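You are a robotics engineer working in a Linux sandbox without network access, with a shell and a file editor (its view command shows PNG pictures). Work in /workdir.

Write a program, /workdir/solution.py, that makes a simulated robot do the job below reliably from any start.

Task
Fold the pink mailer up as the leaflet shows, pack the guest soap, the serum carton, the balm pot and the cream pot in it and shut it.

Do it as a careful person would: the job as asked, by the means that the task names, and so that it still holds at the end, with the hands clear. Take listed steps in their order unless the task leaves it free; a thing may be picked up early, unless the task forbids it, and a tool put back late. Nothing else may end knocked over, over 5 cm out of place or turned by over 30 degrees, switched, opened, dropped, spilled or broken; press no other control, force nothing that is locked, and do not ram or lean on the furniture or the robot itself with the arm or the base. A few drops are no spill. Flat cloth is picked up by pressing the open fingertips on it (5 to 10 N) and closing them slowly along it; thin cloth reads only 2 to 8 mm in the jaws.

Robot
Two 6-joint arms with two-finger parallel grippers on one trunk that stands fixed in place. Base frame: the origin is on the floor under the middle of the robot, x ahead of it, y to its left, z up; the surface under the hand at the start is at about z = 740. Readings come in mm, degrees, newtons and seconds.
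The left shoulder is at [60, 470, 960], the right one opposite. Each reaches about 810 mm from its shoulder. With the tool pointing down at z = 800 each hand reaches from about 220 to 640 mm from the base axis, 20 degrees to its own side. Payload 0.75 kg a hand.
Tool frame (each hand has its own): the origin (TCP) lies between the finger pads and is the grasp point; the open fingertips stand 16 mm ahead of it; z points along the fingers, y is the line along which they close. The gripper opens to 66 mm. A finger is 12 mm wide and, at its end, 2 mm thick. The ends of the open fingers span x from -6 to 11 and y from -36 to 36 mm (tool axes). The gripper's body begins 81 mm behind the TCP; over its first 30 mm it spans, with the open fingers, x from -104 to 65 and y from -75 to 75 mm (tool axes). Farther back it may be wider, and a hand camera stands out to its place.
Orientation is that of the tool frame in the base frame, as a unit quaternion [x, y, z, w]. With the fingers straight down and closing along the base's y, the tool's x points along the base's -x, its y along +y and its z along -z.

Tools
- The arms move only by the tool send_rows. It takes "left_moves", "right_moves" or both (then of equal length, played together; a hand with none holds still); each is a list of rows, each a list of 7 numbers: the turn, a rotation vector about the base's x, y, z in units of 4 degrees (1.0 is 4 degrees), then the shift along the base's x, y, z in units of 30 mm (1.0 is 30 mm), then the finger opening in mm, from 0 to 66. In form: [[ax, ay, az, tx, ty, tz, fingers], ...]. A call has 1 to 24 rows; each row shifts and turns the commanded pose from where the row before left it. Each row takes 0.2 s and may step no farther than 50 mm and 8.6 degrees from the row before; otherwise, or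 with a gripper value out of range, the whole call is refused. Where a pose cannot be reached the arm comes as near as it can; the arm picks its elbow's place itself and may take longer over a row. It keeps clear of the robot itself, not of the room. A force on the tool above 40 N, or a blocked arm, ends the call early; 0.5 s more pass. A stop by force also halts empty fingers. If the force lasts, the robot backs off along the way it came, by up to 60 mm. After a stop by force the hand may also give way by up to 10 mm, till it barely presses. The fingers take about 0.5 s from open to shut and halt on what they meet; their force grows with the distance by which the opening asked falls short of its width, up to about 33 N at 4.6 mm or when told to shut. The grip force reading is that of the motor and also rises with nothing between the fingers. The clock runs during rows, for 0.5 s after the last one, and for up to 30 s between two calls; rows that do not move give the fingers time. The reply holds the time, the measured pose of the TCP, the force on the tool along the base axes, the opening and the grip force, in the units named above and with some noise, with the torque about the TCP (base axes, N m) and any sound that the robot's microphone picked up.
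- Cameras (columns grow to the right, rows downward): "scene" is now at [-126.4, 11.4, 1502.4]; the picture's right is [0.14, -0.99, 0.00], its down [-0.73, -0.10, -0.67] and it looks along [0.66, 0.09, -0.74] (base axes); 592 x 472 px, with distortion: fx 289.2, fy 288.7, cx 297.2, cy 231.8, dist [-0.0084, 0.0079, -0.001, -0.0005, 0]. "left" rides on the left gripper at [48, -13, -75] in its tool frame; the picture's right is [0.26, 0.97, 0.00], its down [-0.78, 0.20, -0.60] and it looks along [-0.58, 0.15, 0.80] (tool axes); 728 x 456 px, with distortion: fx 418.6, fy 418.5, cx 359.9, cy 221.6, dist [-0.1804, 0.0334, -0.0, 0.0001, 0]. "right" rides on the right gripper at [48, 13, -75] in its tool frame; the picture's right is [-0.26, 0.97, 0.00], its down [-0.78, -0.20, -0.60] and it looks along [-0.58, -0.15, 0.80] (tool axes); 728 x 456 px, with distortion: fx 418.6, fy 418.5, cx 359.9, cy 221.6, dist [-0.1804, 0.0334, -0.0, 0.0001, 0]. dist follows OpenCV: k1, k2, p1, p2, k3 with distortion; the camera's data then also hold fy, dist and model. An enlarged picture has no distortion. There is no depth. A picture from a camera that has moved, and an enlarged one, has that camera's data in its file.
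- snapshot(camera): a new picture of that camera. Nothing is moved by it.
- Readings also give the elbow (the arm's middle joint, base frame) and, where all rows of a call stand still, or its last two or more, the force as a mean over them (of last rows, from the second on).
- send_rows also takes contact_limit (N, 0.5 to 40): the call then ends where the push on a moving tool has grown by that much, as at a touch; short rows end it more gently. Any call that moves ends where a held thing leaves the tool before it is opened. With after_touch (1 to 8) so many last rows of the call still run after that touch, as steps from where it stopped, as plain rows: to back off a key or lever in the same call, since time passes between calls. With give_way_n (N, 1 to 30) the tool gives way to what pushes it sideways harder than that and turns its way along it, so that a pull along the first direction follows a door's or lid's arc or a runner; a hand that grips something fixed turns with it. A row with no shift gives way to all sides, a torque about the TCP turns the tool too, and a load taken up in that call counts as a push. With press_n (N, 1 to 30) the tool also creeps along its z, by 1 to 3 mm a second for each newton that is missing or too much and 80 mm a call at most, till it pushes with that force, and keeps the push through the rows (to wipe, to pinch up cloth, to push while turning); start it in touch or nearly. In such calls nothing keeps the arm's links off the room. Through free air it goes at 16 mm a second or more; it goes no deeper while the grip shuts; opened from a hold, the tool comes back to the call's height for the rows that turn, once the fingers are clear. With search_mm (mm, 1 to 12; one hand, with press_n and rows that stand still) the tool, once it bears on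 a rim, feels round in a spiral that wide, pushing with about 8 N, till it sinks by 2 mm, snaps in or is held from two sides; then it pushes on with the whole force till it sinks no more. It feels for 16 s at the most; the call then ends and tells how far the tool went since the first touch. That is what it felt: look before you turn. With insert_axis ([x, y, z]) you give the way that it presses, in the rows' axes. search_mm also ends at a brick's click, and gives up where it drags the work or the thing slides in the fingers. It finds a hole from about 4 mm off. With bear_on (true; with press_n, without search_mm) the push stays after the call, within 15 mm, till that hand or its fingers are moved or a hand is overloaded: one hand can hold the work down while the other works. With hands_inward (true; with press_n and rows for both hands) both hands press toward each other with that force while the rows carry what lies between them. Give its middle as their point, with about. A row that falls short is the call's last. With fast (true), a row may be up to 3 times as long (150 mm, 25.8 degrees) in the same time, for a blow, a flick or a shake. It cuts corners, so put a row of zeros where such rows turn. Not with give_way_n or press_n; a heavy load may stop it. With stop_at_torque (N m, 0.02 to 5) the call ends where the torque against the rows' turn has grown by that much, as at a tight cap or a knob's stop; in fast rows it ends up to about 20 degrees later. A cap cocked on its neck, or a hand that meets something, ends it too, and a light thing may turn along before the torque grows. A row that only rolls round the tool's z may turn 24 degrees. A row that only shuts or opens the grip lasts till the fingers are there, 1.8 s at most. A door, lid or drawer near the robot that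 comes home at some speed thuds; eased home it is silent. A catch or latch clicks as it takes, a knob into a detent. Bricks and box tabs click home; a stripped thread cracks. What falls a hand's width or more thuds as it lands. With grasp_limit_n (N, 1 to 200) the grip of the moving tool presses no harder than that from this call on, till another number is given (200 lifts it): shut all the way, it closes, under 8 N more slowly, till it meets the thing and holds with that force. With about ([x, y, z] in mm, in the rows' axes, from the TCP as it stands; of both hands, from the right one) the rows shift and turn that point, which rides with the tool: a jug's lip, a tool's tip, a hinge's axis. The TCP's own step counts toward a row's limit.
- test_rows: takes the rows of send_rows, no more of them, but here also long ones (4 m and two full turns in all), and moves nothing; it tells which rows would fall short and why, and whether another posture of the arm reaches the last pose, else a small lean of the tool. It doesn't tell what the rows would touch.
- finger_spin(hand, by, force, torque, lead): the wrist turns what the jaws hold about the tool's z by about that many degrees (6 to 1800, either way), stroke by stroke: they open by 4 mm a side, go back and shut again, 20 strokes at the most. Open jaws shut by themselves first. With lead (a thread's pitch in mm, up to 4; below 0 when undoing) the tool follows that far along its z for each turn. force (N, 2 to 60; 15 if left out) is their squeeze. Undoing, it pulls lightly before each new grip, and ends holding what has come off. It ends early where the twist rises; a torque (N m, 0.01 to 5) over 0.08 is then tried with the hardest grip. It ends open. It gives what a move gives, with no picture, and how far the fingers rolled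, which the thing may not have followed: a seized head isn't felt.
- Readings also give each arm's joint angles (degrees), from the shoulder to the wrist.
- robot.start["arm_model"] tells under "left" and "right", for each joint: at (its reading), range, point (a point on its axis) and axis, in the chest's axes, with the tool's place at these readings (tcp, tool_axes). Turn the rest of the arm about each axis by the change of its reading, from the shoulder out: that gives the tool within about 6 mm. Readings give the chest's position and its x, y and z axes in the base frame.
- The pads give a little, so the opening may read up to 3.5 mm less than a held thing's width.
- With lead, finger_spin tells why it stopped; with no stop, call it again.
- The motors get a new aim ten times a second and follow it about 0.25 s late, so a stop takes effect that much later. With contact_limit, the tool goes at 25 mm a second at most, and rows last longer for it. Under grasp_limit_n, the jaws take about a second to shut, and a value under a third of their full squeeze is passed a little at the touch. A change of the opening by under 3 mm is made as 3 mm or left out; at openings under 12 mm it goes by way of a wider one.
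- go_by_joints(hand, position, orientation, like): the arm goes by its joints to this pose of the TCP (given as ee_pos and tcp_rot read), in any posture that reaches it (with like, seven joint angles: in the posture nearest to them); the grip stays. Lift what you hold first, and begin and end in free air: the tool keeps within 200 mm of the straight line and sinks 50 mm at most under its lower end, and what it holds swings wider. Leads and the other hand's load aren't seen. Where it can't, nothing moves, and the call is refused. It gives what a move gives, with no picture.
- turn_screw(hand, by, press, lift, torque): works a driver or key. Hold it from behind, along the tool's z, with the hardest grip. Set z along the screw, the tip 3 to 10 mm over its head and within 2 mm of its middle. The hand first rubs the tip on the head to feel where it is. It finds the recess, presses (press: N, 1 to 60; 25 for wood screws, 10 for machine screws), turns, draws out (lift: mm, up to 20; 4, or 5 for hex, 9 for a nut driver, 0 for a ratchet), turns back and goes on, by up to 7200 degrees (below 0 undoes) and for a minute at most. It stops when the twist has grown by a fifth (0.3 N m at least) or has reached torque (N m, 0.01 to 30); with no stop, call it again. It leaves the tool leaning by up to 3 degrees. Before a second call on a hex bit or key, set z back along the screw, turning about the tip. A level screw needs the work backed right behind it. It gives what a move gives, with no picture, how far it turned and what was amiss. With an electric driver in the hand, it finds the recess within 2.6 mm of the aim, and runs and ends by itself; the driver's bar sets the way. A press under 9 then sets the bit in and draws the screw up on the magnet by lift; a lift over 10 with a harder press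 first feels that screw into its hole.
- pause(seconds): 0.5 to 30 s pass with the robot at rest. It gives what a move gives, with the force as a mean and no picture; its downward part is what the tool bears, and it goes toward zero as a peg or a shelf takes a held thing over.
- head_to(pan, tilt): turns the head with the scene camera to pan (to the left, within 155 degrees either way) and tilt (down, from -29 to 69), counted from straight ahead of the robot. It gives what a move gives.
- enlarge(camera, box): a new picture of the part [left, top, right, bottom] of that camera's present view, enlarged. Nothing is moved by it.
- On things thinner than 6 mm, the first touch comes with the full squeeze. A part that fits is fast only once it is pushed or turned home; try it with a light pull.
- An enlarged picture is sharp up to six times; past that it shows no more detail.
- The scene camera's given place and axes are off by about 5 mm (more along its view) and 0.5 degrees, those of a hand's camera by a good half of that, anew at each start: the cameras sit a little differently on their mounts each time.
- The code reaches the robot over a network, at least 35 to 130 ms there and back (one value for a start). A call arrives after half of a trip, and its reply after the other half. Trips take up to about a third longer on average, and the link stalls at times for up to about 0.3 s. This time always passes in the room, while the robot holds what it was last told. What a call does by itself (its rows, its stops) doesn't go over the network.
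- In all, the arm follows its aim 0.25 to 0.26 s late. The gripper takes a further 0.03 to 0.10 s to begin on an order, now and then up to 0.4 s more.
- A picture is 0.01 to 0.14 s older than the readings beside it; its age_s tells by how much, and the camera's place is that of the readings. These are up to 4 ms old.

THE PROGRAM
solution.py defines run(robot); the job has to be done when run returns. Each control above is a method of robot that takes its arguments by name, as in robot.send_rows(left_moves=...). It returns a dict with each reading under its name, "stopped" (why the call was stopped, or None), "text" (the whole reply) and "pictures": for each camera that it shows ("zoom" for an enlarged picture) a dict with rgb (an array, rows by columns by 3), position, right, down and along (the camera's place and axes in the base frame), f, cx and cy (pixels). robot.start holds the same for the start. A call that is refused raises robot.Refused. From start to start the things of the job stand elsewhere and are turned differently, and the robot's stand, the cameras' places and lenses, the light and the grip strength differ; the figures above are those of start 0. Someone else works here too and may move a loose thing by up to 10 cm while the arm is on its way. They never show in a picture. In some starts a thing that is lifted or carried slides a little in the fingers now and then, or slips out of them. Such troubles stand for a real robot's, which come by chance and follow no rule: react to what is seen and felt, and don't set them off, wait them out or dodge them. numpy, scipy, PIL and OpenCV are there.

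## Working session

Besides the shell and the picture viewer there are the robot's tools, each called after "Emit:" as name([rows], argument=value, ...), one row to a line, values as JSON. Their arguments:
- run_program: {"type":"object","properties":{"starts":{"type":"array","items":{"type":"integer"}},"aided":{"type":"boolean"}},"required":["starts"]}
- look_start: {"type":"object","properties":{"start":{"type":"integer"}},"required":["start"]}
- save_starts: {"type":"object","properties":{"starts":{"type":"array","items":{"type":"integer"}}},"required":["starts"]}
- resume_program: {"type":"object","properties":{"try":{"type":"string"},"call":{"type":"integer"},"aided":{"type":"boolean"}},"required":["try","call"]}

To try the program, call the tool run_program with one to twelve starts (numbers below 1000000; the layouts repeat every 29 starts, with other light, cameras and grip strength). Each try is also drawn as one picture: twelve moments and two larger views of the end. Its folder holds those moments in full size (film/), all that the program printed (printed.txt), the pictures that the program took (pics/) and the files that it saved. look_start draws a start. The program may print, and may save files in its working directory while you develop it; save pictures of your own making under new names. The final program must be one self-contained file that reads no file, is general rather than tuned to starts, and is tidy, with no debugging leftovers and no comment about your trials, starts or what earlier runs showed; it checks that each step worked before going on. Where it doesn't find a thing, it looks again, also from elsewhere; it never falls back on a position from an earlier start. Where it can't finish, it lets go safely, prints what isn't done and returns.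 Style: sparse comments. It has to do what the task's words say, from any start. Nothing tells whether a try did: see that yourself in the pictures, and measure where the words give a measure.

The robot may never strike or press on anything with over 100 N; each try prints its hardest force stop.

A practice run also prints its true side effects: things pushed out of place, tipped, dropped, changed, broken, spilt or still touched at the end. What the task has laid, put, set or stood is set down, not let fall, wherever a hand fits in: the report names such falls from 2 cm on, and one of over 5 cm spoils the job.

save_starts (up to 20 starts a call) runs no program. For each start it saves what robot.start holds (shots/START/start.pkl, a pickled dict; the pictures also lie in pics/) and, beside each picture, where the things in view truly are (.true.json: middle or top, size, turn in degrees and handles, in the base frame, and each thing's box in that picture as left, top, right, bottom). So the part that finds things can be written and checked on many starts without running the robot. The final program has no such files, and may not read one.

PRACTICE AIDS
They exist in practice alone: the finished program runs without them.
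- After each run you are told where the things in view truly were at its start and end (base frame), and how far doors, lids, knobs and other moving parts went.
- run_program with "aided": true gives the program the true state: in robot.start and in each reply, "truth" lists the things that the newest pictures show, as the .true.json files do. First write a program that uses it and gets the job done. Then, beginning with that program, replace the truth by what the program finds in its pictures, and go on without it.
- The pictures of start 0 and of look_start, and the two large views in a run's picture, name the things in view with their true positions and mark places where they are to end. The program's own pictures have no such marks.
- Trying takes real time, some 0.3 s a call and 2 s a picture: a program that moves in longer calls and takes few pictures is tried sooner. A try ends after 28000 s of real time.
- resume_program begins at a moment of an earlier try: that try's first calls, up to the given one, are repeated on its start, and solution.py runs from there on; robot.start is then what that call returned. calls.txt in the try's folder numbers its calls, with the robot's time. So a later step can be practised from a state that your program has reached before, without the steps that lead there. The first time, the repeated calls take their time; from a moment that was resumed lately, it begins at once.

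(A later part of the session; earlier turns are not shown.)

```bash
cd /workdir/dev && cat m_job.py
```

```text
# ---------------------------------------------------------------- the job

OTHER = {'left': 'right', 'right': 'left'}
WORK = vec(385, -110, -120)
SQUARE = vec(360, -135, -90)
ACROSS = vec(400, 0, -105)
PACK = vec(355, -18, -97)
# name: its place in the box and the hand's lean there
SLOTS = {'guest soap': ((43, 5), (-5, -15)), 'serum carton': ((1, 5), (0, -15)),
         'balm pot': ((-42, 26), (5, -25)), 'cream pot': ((-42, -19), (5, -8))}
HOLD = {'left': (-33, 8, tool((-6, -20), 66)), 'right': (40, 4, tool((9, -17), 85))}
CREASE = 280.0
FINGERS = np.array([(u * (5.5 + .325 * d), v * np.interp(d, (0, 16, 36, 51, 66), (2, 7.5, 17, 23, 26)), -d)
                    for d in range(0, 67, 2) for u in (-1, 1) for v in (-1, 1)])


def natural(side, P):
    """Tool axes for a fingertip at P: upright, or leaning back as far as the reach needs."""
    back = unit((shoulder(side) - P)[:2])
    for lean in range(0, 41, 2):
        R = tool(lean * back, atand(back[1], back[0]))
        if np.linalg.norm(P - (HAND + 16.5) * R[:, 2] - shoulder(side)) < 565:
            return R


def steps(first, last, step):
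    return np.linspace(first, last, int(abs(last - first) / step) + 2)[1:]


def kept(angle):
    """The bend that a crease keeps from a fold to this angle."""
    return .58 * (angle - 13)


class Job:
    def __init__(self, body):
        self.body, self.eye = body, None
        self.place, self.angles, self.fixed = vec(380, -100, -90), dict.fromkeys(FLAPS, 0.0), set()

    def locate(self, *loose, wide=False):
        """Finds the mailer anew; the loose flaps may be well off the angles expected."""
        doubt = {name: 0 if name in self.fixed else 10 if name in loose else 2 if angle else .7
                 for name, angle in self.angles.items()}
        held = any(arm.goal.force[2] < -10 for arm in self.body.arms.values())
        for turn, span in ((0, 25), (36, 130), (180, 330))[2 * wide:]:
            fit = Fit(self.eye.view(corners(self.place, self.angles), span), self.place, self.angles)
            if turn:
                fit.search(turn, span)
            if wide:
                self.place = fit.x[6:9]
                return self.locate(*loose)
            if fit.follow(doubt, 0 if held else .7):
                break
        else:
            raise Failed('the mailer is not to be seen')
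        self.fit, self.place = fit, fit.x[6:9].copy()
        self.angles = {name: angle if abs(angle) > 2.5 or name in loose or self.angles[name] else 0.0
                       for name, angle in zip(FLAPS, fit.x[10:])}

    def tip(self, p, R, gap=0.0, finger=0, force=(0, 0, 0)):
        return tip_pose(self.place, p, R, gap, finger, force)

    def goal(self, side):
        return self.body.arms[side].goal

    def rise(self, *sides, by=60, gap=None):
        """Takes the load off and lifts the hands straight up."""
        free = {s: self.goal(s).but(force=(0, 0, 0)) for s in sides}
        self.body.go({s: [g, g.but((0, 0, by), gap)] for s, g in free.items()})

    def travel(self, poses, height=110):
        """Takes the hands up, across and to straight above the poses."""
        def raised(p):
            return p.but(max(0, TABLE + height - p.p[2]) * UP, force=0 * UP)
        low = {s: raised(self.goal(s)) for s in poses if self.goal(s).p[2] < TABLE + height - 5}
        if low:
            self.body.go(low)
        self.body.swing({s: raised(p) for s, p in poses.items()})

    def bear(self, poses, force, near=None):
        """Brings shut fingertips down on the card and presses with them; tells how much higher they found it."""
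        if not near:
            self.travel(poses)
        self.body.go({s: p.but((0, 0, 8)) for s, p in poses.items()}, rest=1)
        self.body.settle(*poses, within=2)
        self.body.go({s: [p, p.but(force=-14 * UP)] for s, p in poses.items()}, step=3, rest=1)
        found = {s: self.body.arms[s].miss()[2] * UP for s in poses}
        self.body.go({s: [p.but(found[s], force=-f * UP) for f in (14, force)] for s, p in poses.items()}, rest=1)
        return found

    def grip_poses(self, grips, place):
        M, origin = frame(place)
        poses = {}
        for side, (x, y, *axes) in grips.items():
            P = origin + M @ vec(x, y, axes[1] if len(axes) > 1 else CARD)
            R = M @ axes[0] if axes else natural(side, P)
            if R is None or P[0] < 262:
                return None
            poses[side] = Pose(P - 16.5 * R[:, 2], R)
        return poses

    def slide(self, grips, target, force=20, stay=None):
        count = int(max(np.linalg.norm((target - self.place)[:2]) / 10, abs(target - self.place)[2] / 3, 3))
        stages = [self.grip_poses(grips, p) for p in np.linspace(self.place, target, count + 1)]
        found = self.bear(stages[0], force)
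        paths = {}
        for s in grips:
            track = [step[s].but(found[s]) for step in stages]
            paths[s] = [b.but(force=.4 * force * unit(b.p - a.p) - force * UP) for a, b in zip(track, track[1:])]
            paths[s] += [paths[s][-1], track[-1].but(force=-force * UP)]
        self.body.go(paths)
        self.rise(*(s for s in grips if s != stay), by=80)
        self.place = target.copy()

    def arrange(self, target, within):
        """Slides the flat blank to where both hands can work on it."""
        both = {'left': (-130, -15), 'right': (125, 20)}
        for _ in range(5):
            off = target - self.place
            if np.hypot(off[0], off[1]) < within and abs(off[2]) < within / 3:
                return
            shift = vec(off[0], off[1] - 10, 0)
            part = next((t for t in np.linspace(0, 1, 6) if self.grip_poses(both, self.place + t * shift)), 1)
            if part > 0:
                self.slide({'right': (45, 25)}, self.place + min(1, part + .2) * shift)
            else:
                self.slide(both, target)
            self.locate()
        raise Failed('the blank does not slide into place')

    def on(self, panel, x, y, off=0.0, **angles):
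        """A point of a panel, off its middle plane toward the inside, and the panel's axes."""
        R, t = fold({**self.angles, **{k.replace('_', ' '): v for k, v in angles.items()}})[panel]
        return R @ vec(x, y, CARD / 2 + off) + t, R

    def hold(self, side, x, y, lean, camera):
        found = self.bear({side: self.tip((x, y, CARD), tool(lean, camera))}, 21)
        note('   found', found[side][2].round(1))
        self.locate()

    def brace(self, side, force):
        """The holding hand's pose, pushing back against a force of the other hand."""
        held = self.goal(side)
        return held.but(force=held.force[2] * UP - .6 * force * vec(1, 1, 0))

    def lifter(self, panel, along, camera, lean=(0, 0), skew=0.0):
        """A maker of poses for the open finger that works from outside on a wall, by angle and distance from its crease."""
        out = vec(*PANELS[panel][2], 0)
        axis = np.abs(np.cross(UP, out))
        hinge = vec(*PANELS[panel][1], CARD / 2) + along * axis

        def at(angle, r, tilt, push=0, lift=0, down=0, deep=0, gap=62, finger=1):
            R = rv(tilt * np.cross(UP, out)) @ tool(lean, camera)
            way, inward = cosd(angle) * out + sind(angle) * UP, cosd(angle) * UP - sind(angle) * out
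            return self.tip(hinge + r * way - CARD / 2 * inward + deep * R[:, 2], R, gap,
                            finger * np.sign(R[:, 1] @ out), lift * inward - push * unit(way + skew * axis) - down * UP)
        return at

    def flick(self, side, at, r, push, lift, angles):
        """Sets a fingertip against a flat edge and lifts it by friction, far enough for the crease to keep a bend."""
        body, other = self.body, OTHER[side]
        self.travel({side: at(0, r + 4, 4)})
        body.go({side: at(0, r + 4, 4, deep=-7)}, rest=1)
        body.settle(side)
        body.go({side: [at(0, r + 4, 4), at(0, r + 4, 4, down=2), at(0, r - 1, 4, 2, down=3)]}, step=3)
        last = at(0, r - 1, 4, push, down=3)
        body.go({side: last, other: self.brace(other, last.force)}, rest=1)
        off = body.arms[side].miss() * vec(1, 1, 0)
        self.watch('hooked')
        body.play({side: [at(a, r - 1, 4 + a / 4, push * min(1, 32 / a), min(a / 15, 1) * lift).but(off) for a in angles]})
        top = angles[-1]
        body.go({side: [at(top, r + 3, 4 + top / 4), at(top, r + 12, 4 + top / 4, deep=-40)],
                 other: self.brace(other, 0 * UP)})

    def sweep(self, side, arc, firm=False):
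        """Follows an arc while the other hand holds against it; if firm, pushes on till the end is reached."""
        body, other = self.body, OTHER[side]
        body.play({side: arc + arc[-1:], other: [self.brace(other, p.force) for p in arc]})
        for _ in range(3 * firm):
            last = self.goal(side)
            way = unit(last.force)
            short = -body.arms[side].miss() @ way
            if short < 1 or np.linalg.norm(last.force) > 24:
                break
            body.go({side: last.but(force=last.force + min(short, 6) * way)}, rest=1)

    def scoop(self, side, at, edge, start, top, tilt, deep, gap, step):
        """Gets the finger under a raised edge; gives the poses that take the panel on to top degrees."""
        below = min(deep, (edge * sind(start) - 1) / cosd(tilt(start)))
        before = at(start, edge + 10, tilt(start), deep=below - 3, gap=gap)
        self.travel({side: before})
        self.body.go({side: before}, rest=1)
        self.body.settle(side, within=2)

        def pose(a, load):
            lift = np.clip(load, 0, 1) * CREASE / (edge - deep / 2)
            if a + tilt(a) < 90:
                return at(a, edge, tilt(a), lift=lift, deep=min(deep, below + edge * sind(a - start) / 2), gap=gap)
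            return at(a, edge - deep, tilt(a), lift=lift, gap=gap)

        self.body.go({side: pose(start, 0)}, step=6)
        return [pose(a, (a - start) / 12) for a in steps(start, top, step)]

    def fold_front(self, top):
        at = self.lifter('front', -36, 0)
        self.sweep('left', self.scoop('left', at, 57.8, self.angles['front'], top, lambda a: 25, 18, 32, 8), True)
        rest = kept(top) - 8
        self.sweep('left', [at(a, 40, 25, lift=min(7, (a - rest) / 6), gap=32) for a in steps(top, rest, 12)])
        self.rise('left')

    def fold_back(self, top):
        """Takes the wall over by the tuck, then slides down the lid and presses on the wall itself."""
        start = self.angles['back'] + .7 * self.angles['lid']
        self.sweep('right', self.scoop('right', self.lifter('back', -10, 0, (24, 0)), 219, start, 130,
                                       lambda a: np.interp(a, (0, 40, 100, 130), (16, 30, 35, 55)), 24, 50, 6))
        self.watch('130')
        slide = []
        for r in steps(195, 48, 14):
            at = self.lifter('back', np.interp(r, (48, 195), (-45, -10)), 0, (np.interp(r, (48, 195), (8, 24)), 0))
            slide.append(at(130, r, np.interp(r, (48, 160), (22, 55)), lift=CREASE / r,
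                            gap=np.interp(r, (110, 170), (0, 50))))
        self.sweep('right', slide)
        self.watch('slid')
        self.sweep('right', [at(a, 48, 22, lift=np.interp(a, (138, 160), (6, 14)), gap=0) for a in steps(130, top, 5)], True)
        self.watch('top')
        self.sweep('right', [at(a, 48, np.interp(a, (80, 130), (38, 22)), lift=np.interp(a, (85, 140), (0, 6)),
                                gap=np.interp(a, (100, 150), (50, 0)), finger=-1)
                             for a in steps(top, 80, 8)])
        self.body.go({'right': self.goal('right').but(frame(self.place)[0] @ vec(45, 30, 15))})

    def against(self, panel, x, y, R, force, gap=0.0, finger=0, **angles):
        """The pose of a finger (0: both, shut), with its tip over x, y of a panel, that pushes on its outside."""
        P, A = self.on(panel, x, y, -CARD / 2, **angles)
        outline = np.array(PANELS[panel][3], np.float32)
        hull = FINGERS.copy()
        hull[hull[:, 1] * finger < 0, 1] = 0
        ahead = max(w for u, v, w in hull @ R.T @ A if cv2.pointPolygonTest(outline, (x + u, y + v), False) >= 0)
        return self.tip(P - ahead * A[:, 2], R, gap, finger, force * A[:, 2])

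    def fold_ear(self, side, wall, top):
        name, k, start = '%s %s ear' % (side, wall), SIDE[side], self.angles['%s %s ear' % (side, wall)]
        outward = frame(self.place)[0] @ vec(-k, 0, 0)

        def pose(a, load):
            t, load = np.clip((a - 20) / 140, 0, 1), np.clip(load, 0, 1)
            if wall == 'front':
                r, y, R = 33, -96, tool((-k * 10, 10 * t - 4), 90 + k * (20 + 25 * t))
            else:
                r, y, R = 42 - 6 * t, 86, tool((-k * (42 - 4 * k - 11 * t), -6 - 20 * t), 90 + k * 32)
            give = {wall: self.angles[wall] + 5 * load * cosd(a)}
            return self.against(name, -k * (90 + r), y, R, load * 90 / r, **give, **{name: a})

        first = pose(start - 18, 0)
        away = first.but(30 * outward + 25 * UP)
        self.travel({side: away}, 90)
        self.body.go({side: [away, first]}, rest=1)
        self.sweep(side, [pose(a, (a - start) / 15) for a in steps(start - 18, top, 11)], True)
        self.watch('top')
        self.sweep(side, [pose(a, (a - 85) / 50) for a in steps(top, 72, 14)])
        self.body.go({side: self.goal(side).but(50 * outward + 30 * UP)})

    def stand(self, side, wall):
        """Pushes a wall that its ears have laid back upright again."""
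        k = SIDE[side]
        outward = frame(self.place)[0] @ vec(-k, 0, 0)
        if wall == 'front':
            panel, x, y, R, top, force = wall, 68, -98, tool((-k * 10, 6), 270 - k * 35), 95, 2
        else:
            panel, x, y, R, top, force = side + ' wing', 112, 172, tool((-k * 10, 18), 270 - k * 20), 97, 1
        arc = [self.against(panel, -k * x, y, R, force * np.clip((a - 60) / 30, 0, 1), **{wall: a})
               for a in steps(self.angles[wall] - 16, top, 7)]
        self.enter(side, arc[0])
        self.sweep(side, arc)
        self.watch('top')
        self.sweep(side, [p.but(force=0 * UP) for p in arc[-2:1:-1]])
        self.body.go({side: self.goal(side).but(70 * outward + 10 * UP)})

    def enter(self, side, pose, rise=20):
        """Comes in from the hand's own end of the box, having turned clear of the lid."""
        M, origin = frame(self.place)

        def outside(p):
            x, y, z = (p.p - origin) @ M
            return Pose(origin + M @ vec(-SIDE[side] * max(235, abs(x)), np.clip(y, -40, 90), max(z, 90)), p.R, p.gap)
        self.body.go({side: outside(self.goal(side))})
        self.body.swing({side: outside(pose)})
        self.body.go({side: [pose.but(M @ vec(-SIDE[side] * 50, 0, rise)), pose]}, rest=1)

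    def raise_side(self, side):
        name = side + ' outer'

        def at(a, *args, **more):
            return self.lifter(name, 0, 90, (0, np.interp(a, (45, 100), (-1, -10))))(a, *args, **more)
        tip = self.on(side + ' inner', -SIDE[side] * 214.4, 0)[0]
        start = atand(tip[2] - CARD / 2, abs(tip[0]) - 93.3)
        self.sweep(side, self.scoop(side, at, 117, start, 108, lambda a: 20, 18, 50, 7))
        self.watch('pass1')
        self.sweep(side, [at(a, 104, 20, lift=np.clip((a - 55) / 25, 0, 2), gap=50) for a in steps(108, 45, 10)])
        self.body.go({side: self.goal(side).but(70 * UP)})

    def roll_side(self, side):
        """The inner finger takes the inner wall over and down, the outer one backs the outer wall."""
        k = SIDE[side]

        def pose(p, tilt, gap, force, lean=-12):
            R = tool((-k * tilt, lean), 90 + k * (lean + 12))
            return self.tip((-k * p[0], 0, p[1]), R, gap, np.sign(k * R[0, 1]), (-k * force[0], 0, force[1]))

        def rising(a, load):
            out, up = vec(cosd(22), -sind(22)), vec(sind(22), cosd(22))
            edge = vec(93.3, CARD / 2) + 120 * vec(cosd(a), sind(a))
            return pose(edge - 25 * up + 13 * out, 22, 62, np.clip(load, 0, 1) * 1.6 * vec(-sind(a), cosd(a)),
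                        np.interp(a, (55, 104), (-2, -12)))

        def rolling(a):
            top = min(a - 25, 90)
            p = vec(93, 59.5) + 6.8 * vec(-sind(top), cosd(top)) + 35 * vec(-sind(a), cosd(a)) + 2 * vec(cosd(a), sind(a))
            tilt = np.interp(a, (80, 140), (22, 0))
            gap = min(62, (95.5 + np.interp(a, (100, 135), (20, 0)) - p[0]) / cosd(tilt))
            return pose(p, tilt, gap, (np.interp(a, (30, 90, 120), (-4, -1, -2)), np.interp(a, (30, 90, 130), (-2.5, -5, -6))))

        start = self.angles[side + ' outer'] + 6
        self.travel({side: rising(start - 14, 0)})
        self.body.go({side: rising(start - 14, 0)}, rest=1)
        self.sweep(side, [rising(a, (a - start) / 12) for a in steps(start - 14, 104, 7)] + [rolling(a) for a in steps(40, 115, 8)])
        self.withdraw(OTHER[side], 18)
        self.body.play({side: [rolling(a) for a in steps(115, 150, 8)]})
        self.watch('rolled')

    def lock_side(self, side):
        """Pinches the wall shut at its foot, so that the tabs ride over the base, and rocks them into their slots."""
        k, body = SIDE[side], self.body

        def astride(depth, rock, gap, width, down=0):
            way, across = vec(-k * sind(rock), 0, -cosd(rock)), vec(k * cosd(rock), 0, -sind(rock))
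            return self.tip(vec(-k * 95.2, 0, 59.5) + depth * way + width / 2 * across, tool((k * rock, -12), 90), gap,
                            force=-down * UP)

        body.go({side: [astride(51, 0, 31, 31, 3), astride(51, 0, 31, 10, 2)]}, step=4, rest=1)
        body.play({side: [astride(51, 0, 0, 10, 2)] * 6})
        self.watch('shut')
        body.go({side: [astride(50, a, 0, (9 + 50 * sind(a)) / cosd(a), 8) for a in (4, 8, 12)]}, turn=2, rest=1)
        self.watch('rocked')
        body.play({side: [astride(50, 12, 34, 20)] * 3})
        body.go({side: [astride(45, 0, 34, 10), astride(-25, 0, 34, 10), astride(-25, 0, 0, 10)]}, rest=1)
        top = self.tip((-k * 88.5, 0, 61), tool((-k * 8, -12), 90 + k * 55))
        body.go({side: top.but(12 * UP)}, rest=1)
        body.settle(side, within=1.5)
        body.go({side: [top, top.but(force=frame(self.place)[0] @ vec(k * 2, 0, -24))]}, step=4, rest=2)
        self.watch('pressed')
        self.rise(side)

    def station(self, side):
        return self.tip((-SIDE[side] * 170, -45, 115), tool((-SIDE[side] * 6, -10), 90 + SIDE[side] * 20))

    def reach_in(self, side):
        """Comes in along the front wall and holds the base down."""
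        x, y, R = HOLD[side]
        self.body.swing({side: self.station(side)})
        self.body.go({side: self.tip((x, -40, 105), R)})
        self.bear({side: self.tip((x, y, CARD), R)}, 21, 105)

    def withdraw(self, side, aside=0):
        """Takes a hand up out of the box and along the front wall to its own side."""
        M, origin = frame(self.place)
        free = self.goal(side).but(force=0 * UP)
        x, y, z = (free.p - origin) @ M
        self.body.go({side: [free, free.but(M @ vec(-SIDE[side] * aside, -10, 35)),
                             free.but(M @ vec(-SIDE[side] * 2 * aside, -42 - y, 100)), self.station(side)]})

    def drag(self, side, shift):
        """Slides the box with the hand that holds it down."""
        held = self.goal(side)
        pull = held.but(force=held.force[2] * (UP - .4 * unit(shift)))
        self.body.go({side: [pull, pull.but(shift), held.but(shift)]}, step=10)
        self.place[:2] += shift[:2]

    def fold_wing(self, side):
        """The front finger takes the wing round; pinched flat on the lid, it then stays square to it."""
        name, k, body = side + ' wing', SIDE[side], self.body
        M = frame(self.place)[0]
        R = tool((-k * 45, 0), 90 + k * 90)
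        front, lid = -np.sign(R[1, 1]), self.on('lid', 0, 168)[0][1]

        def pose(a, load):
            r, load = np.interp(a, (90, 130), (41, 36)), np.clip(load, 0, 1)
            gap = np.clip(r * sind(a) + np.interp(a, (0, 90, 110, 150), (14, 26, 26, 5)), 0, 64)
            give = {'lid': self.angles['lid'] + 11 * load * max(0, cosd(a))}
            return self.against(name, -k * (82.3 + r), 168, R, load * 4.5, gap, front, **give, **{name: a})

        start = self.angles[name]
        first = pose(start - 20, 0)
        self.enter(side, first)
        self.sweep(side, [pose(a, (a - start) / 15) for a in steps(start - 20, 150, 10)])
        self.watch('round')
        flat = self.tip((-k * 48, lid - 1.5, 112), R, self.goal(side).gap)
        body.go({side: flat}, step=4)
        body.play({side: [flat.but(gap=0)] * 8})
        self.watch('flat')
        self.sweep(side, [pose(a, (a - 100) / 50) for a in steps(160, 70, 12)])
        body.go({side: self.goal(side).but(M @ vec(-k * 70, 0, 20))})

    def back_up(self):
        """Sets the right hand's fingertips behind the back wall, so that the box cannot slide away."""
        M = frame(self.place)[0]
        stop = self.against('back', 15, 94, tool((50, 35), 114), 0)
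        self.body.go({'right': self.goal('right').but(M @ vec(max(0, 215 - ((self.goal('right').p - stop.p) @ M)[0]), 0, 40))})
        self.body.swing({'right': stop.but(M @ vec(170, 12, 40))})
        self.body.go({'right': [stop.but(M @ vec(40, 12, 5)), stop.but(M @ vec(0, 8, 0))]}, rest=1)
        self.body.settle('right', within=1.5)
        self.body.go({'right': stop}, step=3)

    def crease_tuck(self, top):
        """Takes the tuck by its corner and turns it forward."""
        body = self.body

        def pose(a, gap, back=0):
            P, A = self.on('tuck', -50, 250, tuck=a)
            way = sind(18) * A[:, 0] - cosd(18) * A[:, 1]
            return self.tip(P - back * way, aim(way, -A[:, 2]), gap)

        start = self.angles['tuck']
        body.go({'left': self.goal('left').but(max(0, TABLE + 230 - self.goal('left').p[2]) * UP)})
        body.swing({'left': pose(start, 44, 45)})
        body.go({'left': pose(start, 44)}, rest=1)
        body.play({'left': [pose(start, 0)] * 6})
        self.watch('held')
        load = frame(self.place)[0] @ vec(0, 2.5, -3)
        self.sweep('left', [pose(a, 0).but(force=min(1, (a - start) / 13) * load) for a in steps(start, top, 4)])
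        self.watch('turned')
        self.sweep('left', [pose(a, 0) for a in steps(top, kept(top), 6)])
        body.play({'left': [pose(kept(top), 30)] * 2})
        body.go({'left': pose(kept(top), 30, 45)})

    def close_lid(self):
        """The lower finger steers the tuck in behind the front wall while the upper one brings the lid down."""
        body, M = self.body, frame(self.place)[0]

        def axes(tilt):
            return rx(tilt) @ tool((np.interp(tilt, (-12, 40), (-32, -10)), 0), 180)

        def steering(tuck, tilt, load):
            R = axes(tilt)
            p = self.against('tuck', 0, 260, R, 0, 50, -np.sign(R[:, 1] @ rx(tilt)[:, 1]), tuck=tuck)
            return p.but(force=-6 * np.clip(load, 0, 1) * UP)

        def corner(lid, tilt, load, gap=None):
            R, across = axes(tilt), rx(tilt)[:, 1]
            (T, A), (P, B) = self.on('tuck', 0, 258, -CARD / 2, lid=lid, tuck=116), self.on('lid', 0, 200, -CARD / 2, lid=lid)
            gap = gap or (P - T) @ B[:, 2] / (across @ B[:, 2])
            return self.tip(T, R, gap, -np.sign(R[:, 1] @ across), 6 * A[:, 2] + 4.5 * np.clip(load, 0, 1) * B[:, 2])

        def pressing(lid, y, tilt, gap, force):
            R = axes(tilt)
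            P, A = self.on('lid', 0, y, -CARD / 2, lid=lid)
            return self.tip(P, R, gap, np.sign(R[1, 1]), force * A[:, 2])

        lid, tuck = self.angles['lid'], self.angles['tuck']
        first = steering(tuck - 20, 55, 0)
        body.go({'left': [first.but(M @ vec(0, -30, 25)), first]}, rest=1)
        self.sweep('left', [steering(a, 55, (a - tuck) / 12) for a in steps(tuck - 20, 114, 7)]
                   + [corner(lid, t, 0, 50) for t in steps(55, -12, 5)])
        self.watch('steered')
        self.sweep('left', [corner(a, np.interp(a, (0, 22, 70), (-12, -6, 35)), (a - lid) / 12) for a in steps(lid, 45, 4)])
        self.watch('half')
        self.sweep('left', [corner(a, np.interp(a, (0, 22, 70), (-12, -6, 35)), 1) for a in steps(45, 69, 4)])
        self.watch('in')
        body.go({'left': [pressing(70, 189, 35, 40, 4), pressing(72, 192, 18, 62, 5)], 'right': self.brace('right', 0 * UP)}, turn=4)
        self.watch('over')
        body.go({'left': [pressing(80, 205, 14, 62, 8), pressing(90, 213, 10, 62, 10), pressing(90, 213, 10, 62, 22)]}, step=4, rest=2)
        self.watch('down')
        self.rise('left')

    def grasp_axes(self, name, P, turn):
        """The tool axes for taking a thing that leave the arm the most room."""
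        length, width, _, _, lean = ITEMS[name]

        def room(R):
            q, B = ik('left', P - 23 * R[:, 2], R), P + (HAND_POINTS - 23 * UP) @ R.T
            if q is None or abs(q[4]) < 12:
                return -99
            plate = np.maximum(B[:, 0] - 170, B[:, 2] - 850).min()
            column = np.linalg.norm((B - shoulder('left'))[:, :2], axis=1).min() - 95
            return min(slack(q), abs(q[4]), plate, column, 30) - .05 * (B[:, 0].max() - P[0])

        turns = turn + 90 + (np.arange(0, 360, 180) if length > width else np.arange(0, 360, 15))
        return max((rz(a) @ tool((0, lean[1]), 90) for a in turns), key=room)

    def pack(self, name):
        body, arm = self.body, self.body.arms['left']
        length, width, height, slot, lean = ITEMS[name]
        M, origin = frame(self.place)
        inside = M @ tool(lean, 90)
        via = Pose(vec(320, 250, 870), inside, 66)
        P, turn = self.find(name)
        R = self.grasp_axes(name, P, turn)
        grasp = Pose(P + 12 * UP - 10 * R[:, 2], R, min(66, width + 26))
        body.go({'left': via})
        body.swing({'left': grasp.but(90 * UP)})
        body.go({'left': grasp.but(30 * UP)}, rest=1)
        body.settle('left')
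        body.go({'left': grasp}, step=10, rest=1)
        body.play({'left': [grasp.but(gap=0)]}, grasp_limit_n=8)
        note(name, 'gap', arm.gap, body.reply['left_grip_force'], arm.miss())
        body.go({'left': grasp.but(90 * UP, 0)}, step=15)
        body.swing({'left': via.but(gap=0)})
        down = Pose(origin + M @ vec(*slot, CARD + 12) - 10 * inside[:, 2], inside)
        station = Pose(origin + M @ vec(-150, -45, 125), inside)
        above = down.but(-95 * inside[:, 2])
        body.go({'left': [station, above, down.but(-30 * inside[:, 2])]}, rest=1)
        body.settle('left')
        body.go({'left': [down.but(10 * UP), down.but(force=-2 * UP)]}, step=6, rest=1)
        note(name, 'gap', arm.gap, body.reply['left_grip_force'], arm.miss() @ M)
        loose = arm.gap + 6
        body.play({'left': [down.but(gap=loose)] * 2})
        body.go({'left': [above.but(gap=loose), station.but(gap=loose)]}, step=15)
```

```bash
cd /workdir/dev && cat n_plan.py z_dev.py e2.py mk.sh l.sh sub.py c_model.py
```

```text
    def prepare(self):
        """Brings the blank to where the hand cameras see it well, and calibrates arms and head on it."""
        for side in SIDE:
            self.body.home(side, PARK[side])
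        self.eye = Eye(self.body)
        self.locate(wide=True)
        for _ in range(3):
            self.arrange(WORK, 25)
            self.body.swing(PARK)
            self.locate()
            before, place = self.place, calibrate(self.body, self.place)
            self.locate()
            if place is not None and np.abs(self.place - before).max() < 3 and self.eye.align(place):
                self.place = place
                return
        raise Failed('the arms cannot be calibrated')

    def insist(self, what, done, attempt, tries=4):
        for n in range(tries):
            if done():
                return
            attempt(n)
        if not done():
            raise Failed(what)

    def expect(self, angles, *loose):
        self.angles.update(angles)
        self.locate(*angles, *loose)

    def raise_walls(self):
        body = self.body

        def flick_back(n):
            self.flick('right', self.lifter('back', 97, 0, skew=.35), 157.5, 7, 1.8, (1, 3, 6, 10, 14, 19, 24, 29))
            self.expect({'back': 3}, 'lid')

        def flick_front(n):
            self.flick('left', self.lifter('front', -22, 0), 57.8, 12, 4.8, (2, 4, 8, 12, 17, 23, 30))
            self.expect({'front': 8})

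        def fold_front(n):
            self.fold_front(163)
            self.expect({'front': 87, 'left front ear': -34, 'right front ear': -34})

        def fold_back(n):
            self.fold_back(157)
            self.expect({'back': 85, 'lid': 1, 'left back ear': -22, 'right back ear': -22})

        self.arrange(WORK, 7)
        self.hold('left', -30, -5, (-12, -26), 243)
        self.insist('the back wall does not lift', lambda: self.on('tuck', 0, 275)[0][2] > 8, flick_back)
        self.rise('left', by=80)
        body.swing({'left': Pose((330, 100, 900), DOWN, 62)})
        self.hold('right', -4, 12, (30, 14), 200)
        self.insist('the front wall does not lift', lambda: self.angles['front'] > 5, flick_front)
        self.insist('the front wall does not stand', lambda: self.angles['front'] > 70, fold_front, 1)
        self.rise('right', by=100)
        ck(self, 'front')
        self.hold('left', -142, -15, (-36, -10), 190)
        self.insist('the back wall does not stand', lambda: self.angles['back'] > 70, fold_back, 1)
        self.rise('left')
        body.go({'right': self.goal('right').but(frame(self.place)[0] @ vec(260, 0, 30))})
        self.locate('front', 'back')
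        ck(self, 'walls')

    def turn_ears_in(self):
        body = self.body
        self.travel({'right': self.tip((215, 0, 100), tool((8, -4), 35))})
        self.slide({'left': (-128, -5, tool((-10, -16), 135)), 'right': (135, -8, tool((8, -6), 35))}, SQUARE)
        body.go({s: self.goal(s).but((0, 60 * k, 0)) for s, k in SIDE.items()})
        self.locate()
        for side, hold in (('left', (40, 4, (9, -17), 85)), ('right', (-30, -3, (-28, -13), 90))):
            self.hold(OTHER[side], *hold)
            for wall in ('back', 'front'):
                self.fold_ear(side, wall, 163)
                self.expect({'%s %s ear' % (side, wall): 85, wall: 68})
            if side == 'left':
                self.rise('right', by=90)
                body.go({'right': self.goal('right').but((0, -150, 0))})
        for wall in ('front', 'back'):
            self.stand('right', wall)
            self.expect({wall: 88})
        self.rise('left', by=90)
        body.go({'left': self.goal('left').but((0, 130, 0))})
        self.locate(*[name for name in FLAPS if 'ear' in name], 'front', 'back')
        ck(self, 'ears')


import pickle, os, glob
np.set_printoptions(precision=1, suppress=True, linewidth=200)
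_out=open('out.txt','a')
def note(*a): print(*a,file=_out,flush=True)
_call=Body.call; CALLS=[0]; LAST={}; WATCH=[]
def _logged(self,name,**k):
    r=_call(self,name,**k); CALLS[0]+=1; LAST['r']=r
    for l in r.get('text','').split('\n'):
        if 'ound' in l or 'click' in l or 'stopped' in l: note(CALLS[0],'>>',l[:170])
    return r
Body.call=_logged
def thing(r,name):
    for t in r.get('truth') or []:
        if t['name']==name: return t
def short(n): return n[12:].replace('wall top','top').replace(' wall','').replace('lid wing','wing').replace(' flap','')
def tiny(n): return n.replace('left ','L').replace('right ','R').replace(' ear','E').replace('front','fr').replace('back','bk')
def true_angles(r): return {short(t['name']):t['now'] for t in r.get('truth') or [] if 'now' in t}
def true_place(r,angles=None):
    m=thing(r,'pink mailer')
    if not m: return None
    A=dict(angles or {}); T={short(t['name']):t for t in r['truth'] if 'now' in t}; A.update({n:t['now'] for n,t in T.items()})
    F=fold(A); P=[(0,0)]; Q=[m['centre'][:2]]
    for n,t in T.items():
        o=np.array(PANELS[n][3]); c=vec(*(o.min(0)+o.max(0))/2,1.4); P.append((F[n][0]@c+F[n][1])[:2]); Q.append(t['centre'][:2])
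    P,Q=np.array(P),np.array(Q)
    if len(P)<4: return vec(*m['centre'][:2],m['yaw'])
    return least_squares(lambda x:(x[:2]+P@rz(x[2])[:2,:2].T-Q).ravel(),vec(*m['centre'][:2],m['yaw']),loss='cauchy',f_scale=.6).x
def hands(job):
    M=rz(job.place[2])
    return ' '.join(f"{s[0]}:m{(a.miss()@M).round().astype(int)}F{(a.felt@M).round().astype(int)}g{a.gap:.0f}" for s,a in job.body.arms.items() if a.pose()[0][2]<TABLE+75 or np.abs(a.goal.force).max()>0)
def keep(im,tag): os.makedirs('v',exist_ok=True); cv2.imwrite(f'v/{CALLS[0]:03d}_{tag.replace(" ","_")}.png',im)
def overlay(F):
    im=F.view.rgb[:,:,::-1].copy(); _,_,uv,n,off,sh,la=F.probe(F.x,2)
    for p,s,l in zip(uv,sh,la): cv2.circle(im,tuple(int(v) for v in p*8),7,(0,200,0) if s else (0,0,255) if l else (0,255,255),-1,cv2.LINE_AA,3)
    return im
_locate=Job.locate
def _loc(self,*loose,**k):
    import sys,time
    who=sys._getframe(1).f_code.co_name; before=dict(place=self.place.copy(),angles=dict(self.angles),fixed=set(self.fixed),loose=loose,R=self.eye.whole.R,t=self.eye.whole.t); t0=time.process_time()
    try: _locate(self,*loose,**k)
    except Failed: note(CALLS[0],who,'LOST',true_angles(LAST['r']),true_place(LAST['r'])); raise
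    if k.get('wide'): return
    r=LAST['r']; T=true_angles(r); p=true_place(r,self.angles); F=self.fit; sh,la=F.tally(F.x); sp=dict(zip(FLAPS,F.spread[10:]))
    txt=[f"{tiny(n)}={a:.0f}"+(f"/{T[n]:.0f}" if n in T else '')+(f"~{sp[n]:.0f}" if sp[n]>2.5 else '') for n,a in self.angles.items() if n in loose or (n in T and abs(T[n]-a)>4) or abs(a-before['angles'][n])>5]
    note(CALLS[0],who,self.place.round().astype(int),'' if p is None else f"e{(self.place-p).round(1)}",f"{sh.sum()}-{la.sum()}",*txt,hands(self))
    keep(overlay(F),who); pickle.dump({**before,'picture':{k:v for k,v in r['pictures']['zoom'].items() if k!='rgb'},'truth':T,'true_place':p,'found':(self.place,self.angles)},open(f'v/{CALLS[0]:03d}.pkl','wb'))
Job.locate=_loc
def _watch(self,tag):
    import sys
    who=sys._getframe(1).f_code.co_name
    if who not in WATCH and 'all' not in WATCH: return note('  ',who,tag,hands(self))
    v=self.eye.view(corners(self.place,self.angles),20); T=true_angles(LAST['r'])
    note('  ',CALLS[0],who,tag,*[f"{tiny(n)}={a:.0f}" for n,a in T.items() if abs(a-self.angles[n])>3],hands(self)); keep(v.rgb[:,:,::-1],who+'_'+tag)
Job.watch=_watch
def ck(job,tag):
    d=dict(arms={s:{**a.__dict__,'goal':a.goal.__dict__,'trail':[]} for s,a in job.body.arms.items()},calls=CALLS[0],whole=job.eye.whole.__dict__,job={k:v for k,v in job.__dict__.items() if k not in('body','eye','fit')})
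    pickle.dump(d,open(f'ck_{tag}.pkl','wb')); note('==',tag,'call',CALLS[0],'t',job.body.reply.get('time'))
def rejob(robot,run,tag):
    d=pickle.load(open(glob.glob(f'/workdir/runs/{run}*/ck_{tag}.pkl')[0],'rb'))
    body=Body.__new__(Body); body.robot=robot; body.reply=robot.start; body.arms={}
    for s,v in d['arms'].items():
        a=Arm.__new__(Arm); a.__dict__.update(v); a.goal=Pose(**v['goal']); body.arms[s]=a
    CALLS[0]=d['calls']; job=Job(body); job.__dict__.update(d['job']); job.eye=Eye.__new__(Eye); job.eye.body=body
    job.eye.whole=View.__new__(View); job.eye.whole.__dict__.update(d['whole']); return job
def items(job,tag):
    v=job.eye.view(corners(job.place,{**job.angles,'lid':90}),10); r=LAST['r']; M,O=frame(true_place(r,job.angles) if thing(r,'pink mailer') else job.place); keep(v.rgb[:,:,::-1],tag)
    note('   ',*[f"{n[:5]}{((vec(*t['centre'])-O)@M).round().astype(int).tolist()}y{wrap(t['yaw']-job.place[2],180):.0f}t{t['tilt']}" for n in ITEMS for t in [thing(r,n)] if t])
def run(robot):
    job=Job(Body(robot)); job.prepare(); ck(job,'cal')
    try: job.raise_walls(); job.turn_ears_in()
    except Failed as e: note('FAILED',e)
#!/bin/bash
cd /workdir/dev; cat [a-y]_*.py z_dev.py $1 > ../solution.py; python3 -m py_compile ../solution.py
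#!/bin/bash
# l.sh RUN "starts" [from-pattern] [to-pattern]
for s in $2; do echo "-- $s"; sed -n "/${3:-.}/,/${4:-^zzz}/p" /workdir/runs/$1_start$s/out.txt | sed "s/  */ /g; s/\[ /[/g; s/\. / /g; s/ *\]/]/g; ${S:-}" | cut -c1-${W:-190}; done
def sub(f,*pairs):
    s=open('/workdir/dev/'+f).read()
    for a,b in zip(pairs[::2],pairs[1::2]):
        assert s.count(a)>=1,(f,a)
        s=s.replace(a,b)
    open('/workdir/dev/'+f,'w').write(s)
def between(f,a,b,new):
    s=open('/workdir/dev/'+f).read(); i=s.index(a); j=s.index(b,i) if b else len(s)
    open('/workdir/dev/'+f,'w').write(s[:i]+new+s[j:])


# ---------------------------------------------------------------- the mailer
# Its frame: origin under the middle of the base, x along it to the right, y to the back.

CARD = 2.8


def mirrored(half):
    return half + [(-x, y) for x, y in half[::-1]]


def panels():
    """name: (parent, a point of the crease, the way out from it, outline), all in the flat blank."""
    ear = [(90, 60.1), (138.8, 60.1), (142.5, 63.8), (142.5, 96.6), (117.7, 110.5), (90, 112.2)]
    found = {
        'base': (None, (0, 0), (0, 1), mirrored([(93.3, -56.5), (93.3, 56.5)])),
        'front': ('base', (0, -56.5), (0, -1),
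                  mirrored([(90, -56.5), (90, -114.3), (11, -114.3), (9.5, -108.8), (5.5, -104.8), (.1, -103.3)])),
        'back': ('base', (0, 56.5), (0, 1), mirrored([(90, 56.5), (90, 114.7)])),
        'lid': ('back', (0, 114.7), (0, 1), mirrored([(82.3, 114.7), (82.3, 223.9)])),
        'tuck': ('lid', (0, 223.9), (0, 1),
                 mirrored([(77.4, 223.9), (77.4, 254), (75.7, 262.3), (70.6, 269.7), (64, 274), (55.5, 275.8)]))}
    for side, k in SIDE.items():
        for name, parent, crease, outline in (
                ('front ear', 'front', 90, [(x, -y) for x, y in ear]),
                ('back ear', 'back', 90, ear),
                ('outer', 'base', 93.3, [(93.3, -57.8), (151.4, -57.8), (151.4, 57.8), (93.3, 57.8)]),
                ('top', side + ' outer', 151.4, [(151.4, -53.9), (158.2, -53.6), (158.2, 53.6), (151.4, 53.9)]),
                ('inner', side + ' top', 158.2, [(158.2, -53.6), (214.4, -50.6), (214.4, 50.6), (158.2, 53.6)]),
                ('wing', 'lid', 82.3, [(82.3, 117.8), (90.2, 119), (98.5, 122.9), (107, 129.5), (115, 138.4),
                                       (123, 149.7), (131, 163.5), (131, 200.1), (82.3, 217.2)])):
            found[side + ' ' + name] = (parent, (-k * crease, 0), (-k, 0), [(-k * x, y) for x, y in outline])
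    return found


PANELS = panels()


def fold(angles):
    """For each panel, the turn and shift that take it from the flat blank to its place."""
    frames = {}
    for name, (parent, crease, out, _) in PANELS.items():
        if parent is None:
            frames[name] = (np.eye(3), np.zeros(3))
            continue
        R0, t0 = frames[parent]
        R, c = rv(angles.get(name, 0) * vec(out[1], -out[0], 0)), vec(*crease, CARD / 2)
        frames[name] = (R0 @ R, t0 + R0 @ (c - R @ c))
    return frames


def frame(place):
    return rz(place[2]), vec(place[0], place[1], TABLE)


def tool(lean, camera):
    """Tool axes. lean: degrees by which the hand leans toward x and y; camera: bearing of the camera's side."""
    z = -rv(vec(-lean[1], lean[0], 0)) @ UP
    return aim(z, np.cross(z, vec(cosd(camera), sind(camera), 0)))


def tip_pose(place, p, R, gap=0.0, finger=0, force=(0, 0, 0)):
    """The pose that puts a fingertip (-1, 1: by the tool's y; 0: between them) at p of the mailer's frame."""
    M, origin = frame(place)
    return Pose(origin + M @ (vec(*p) - R @ vec(0, finger * (gap / 2 + .5), 16.5)), M @ R, gap, M @ vec(*force))
```

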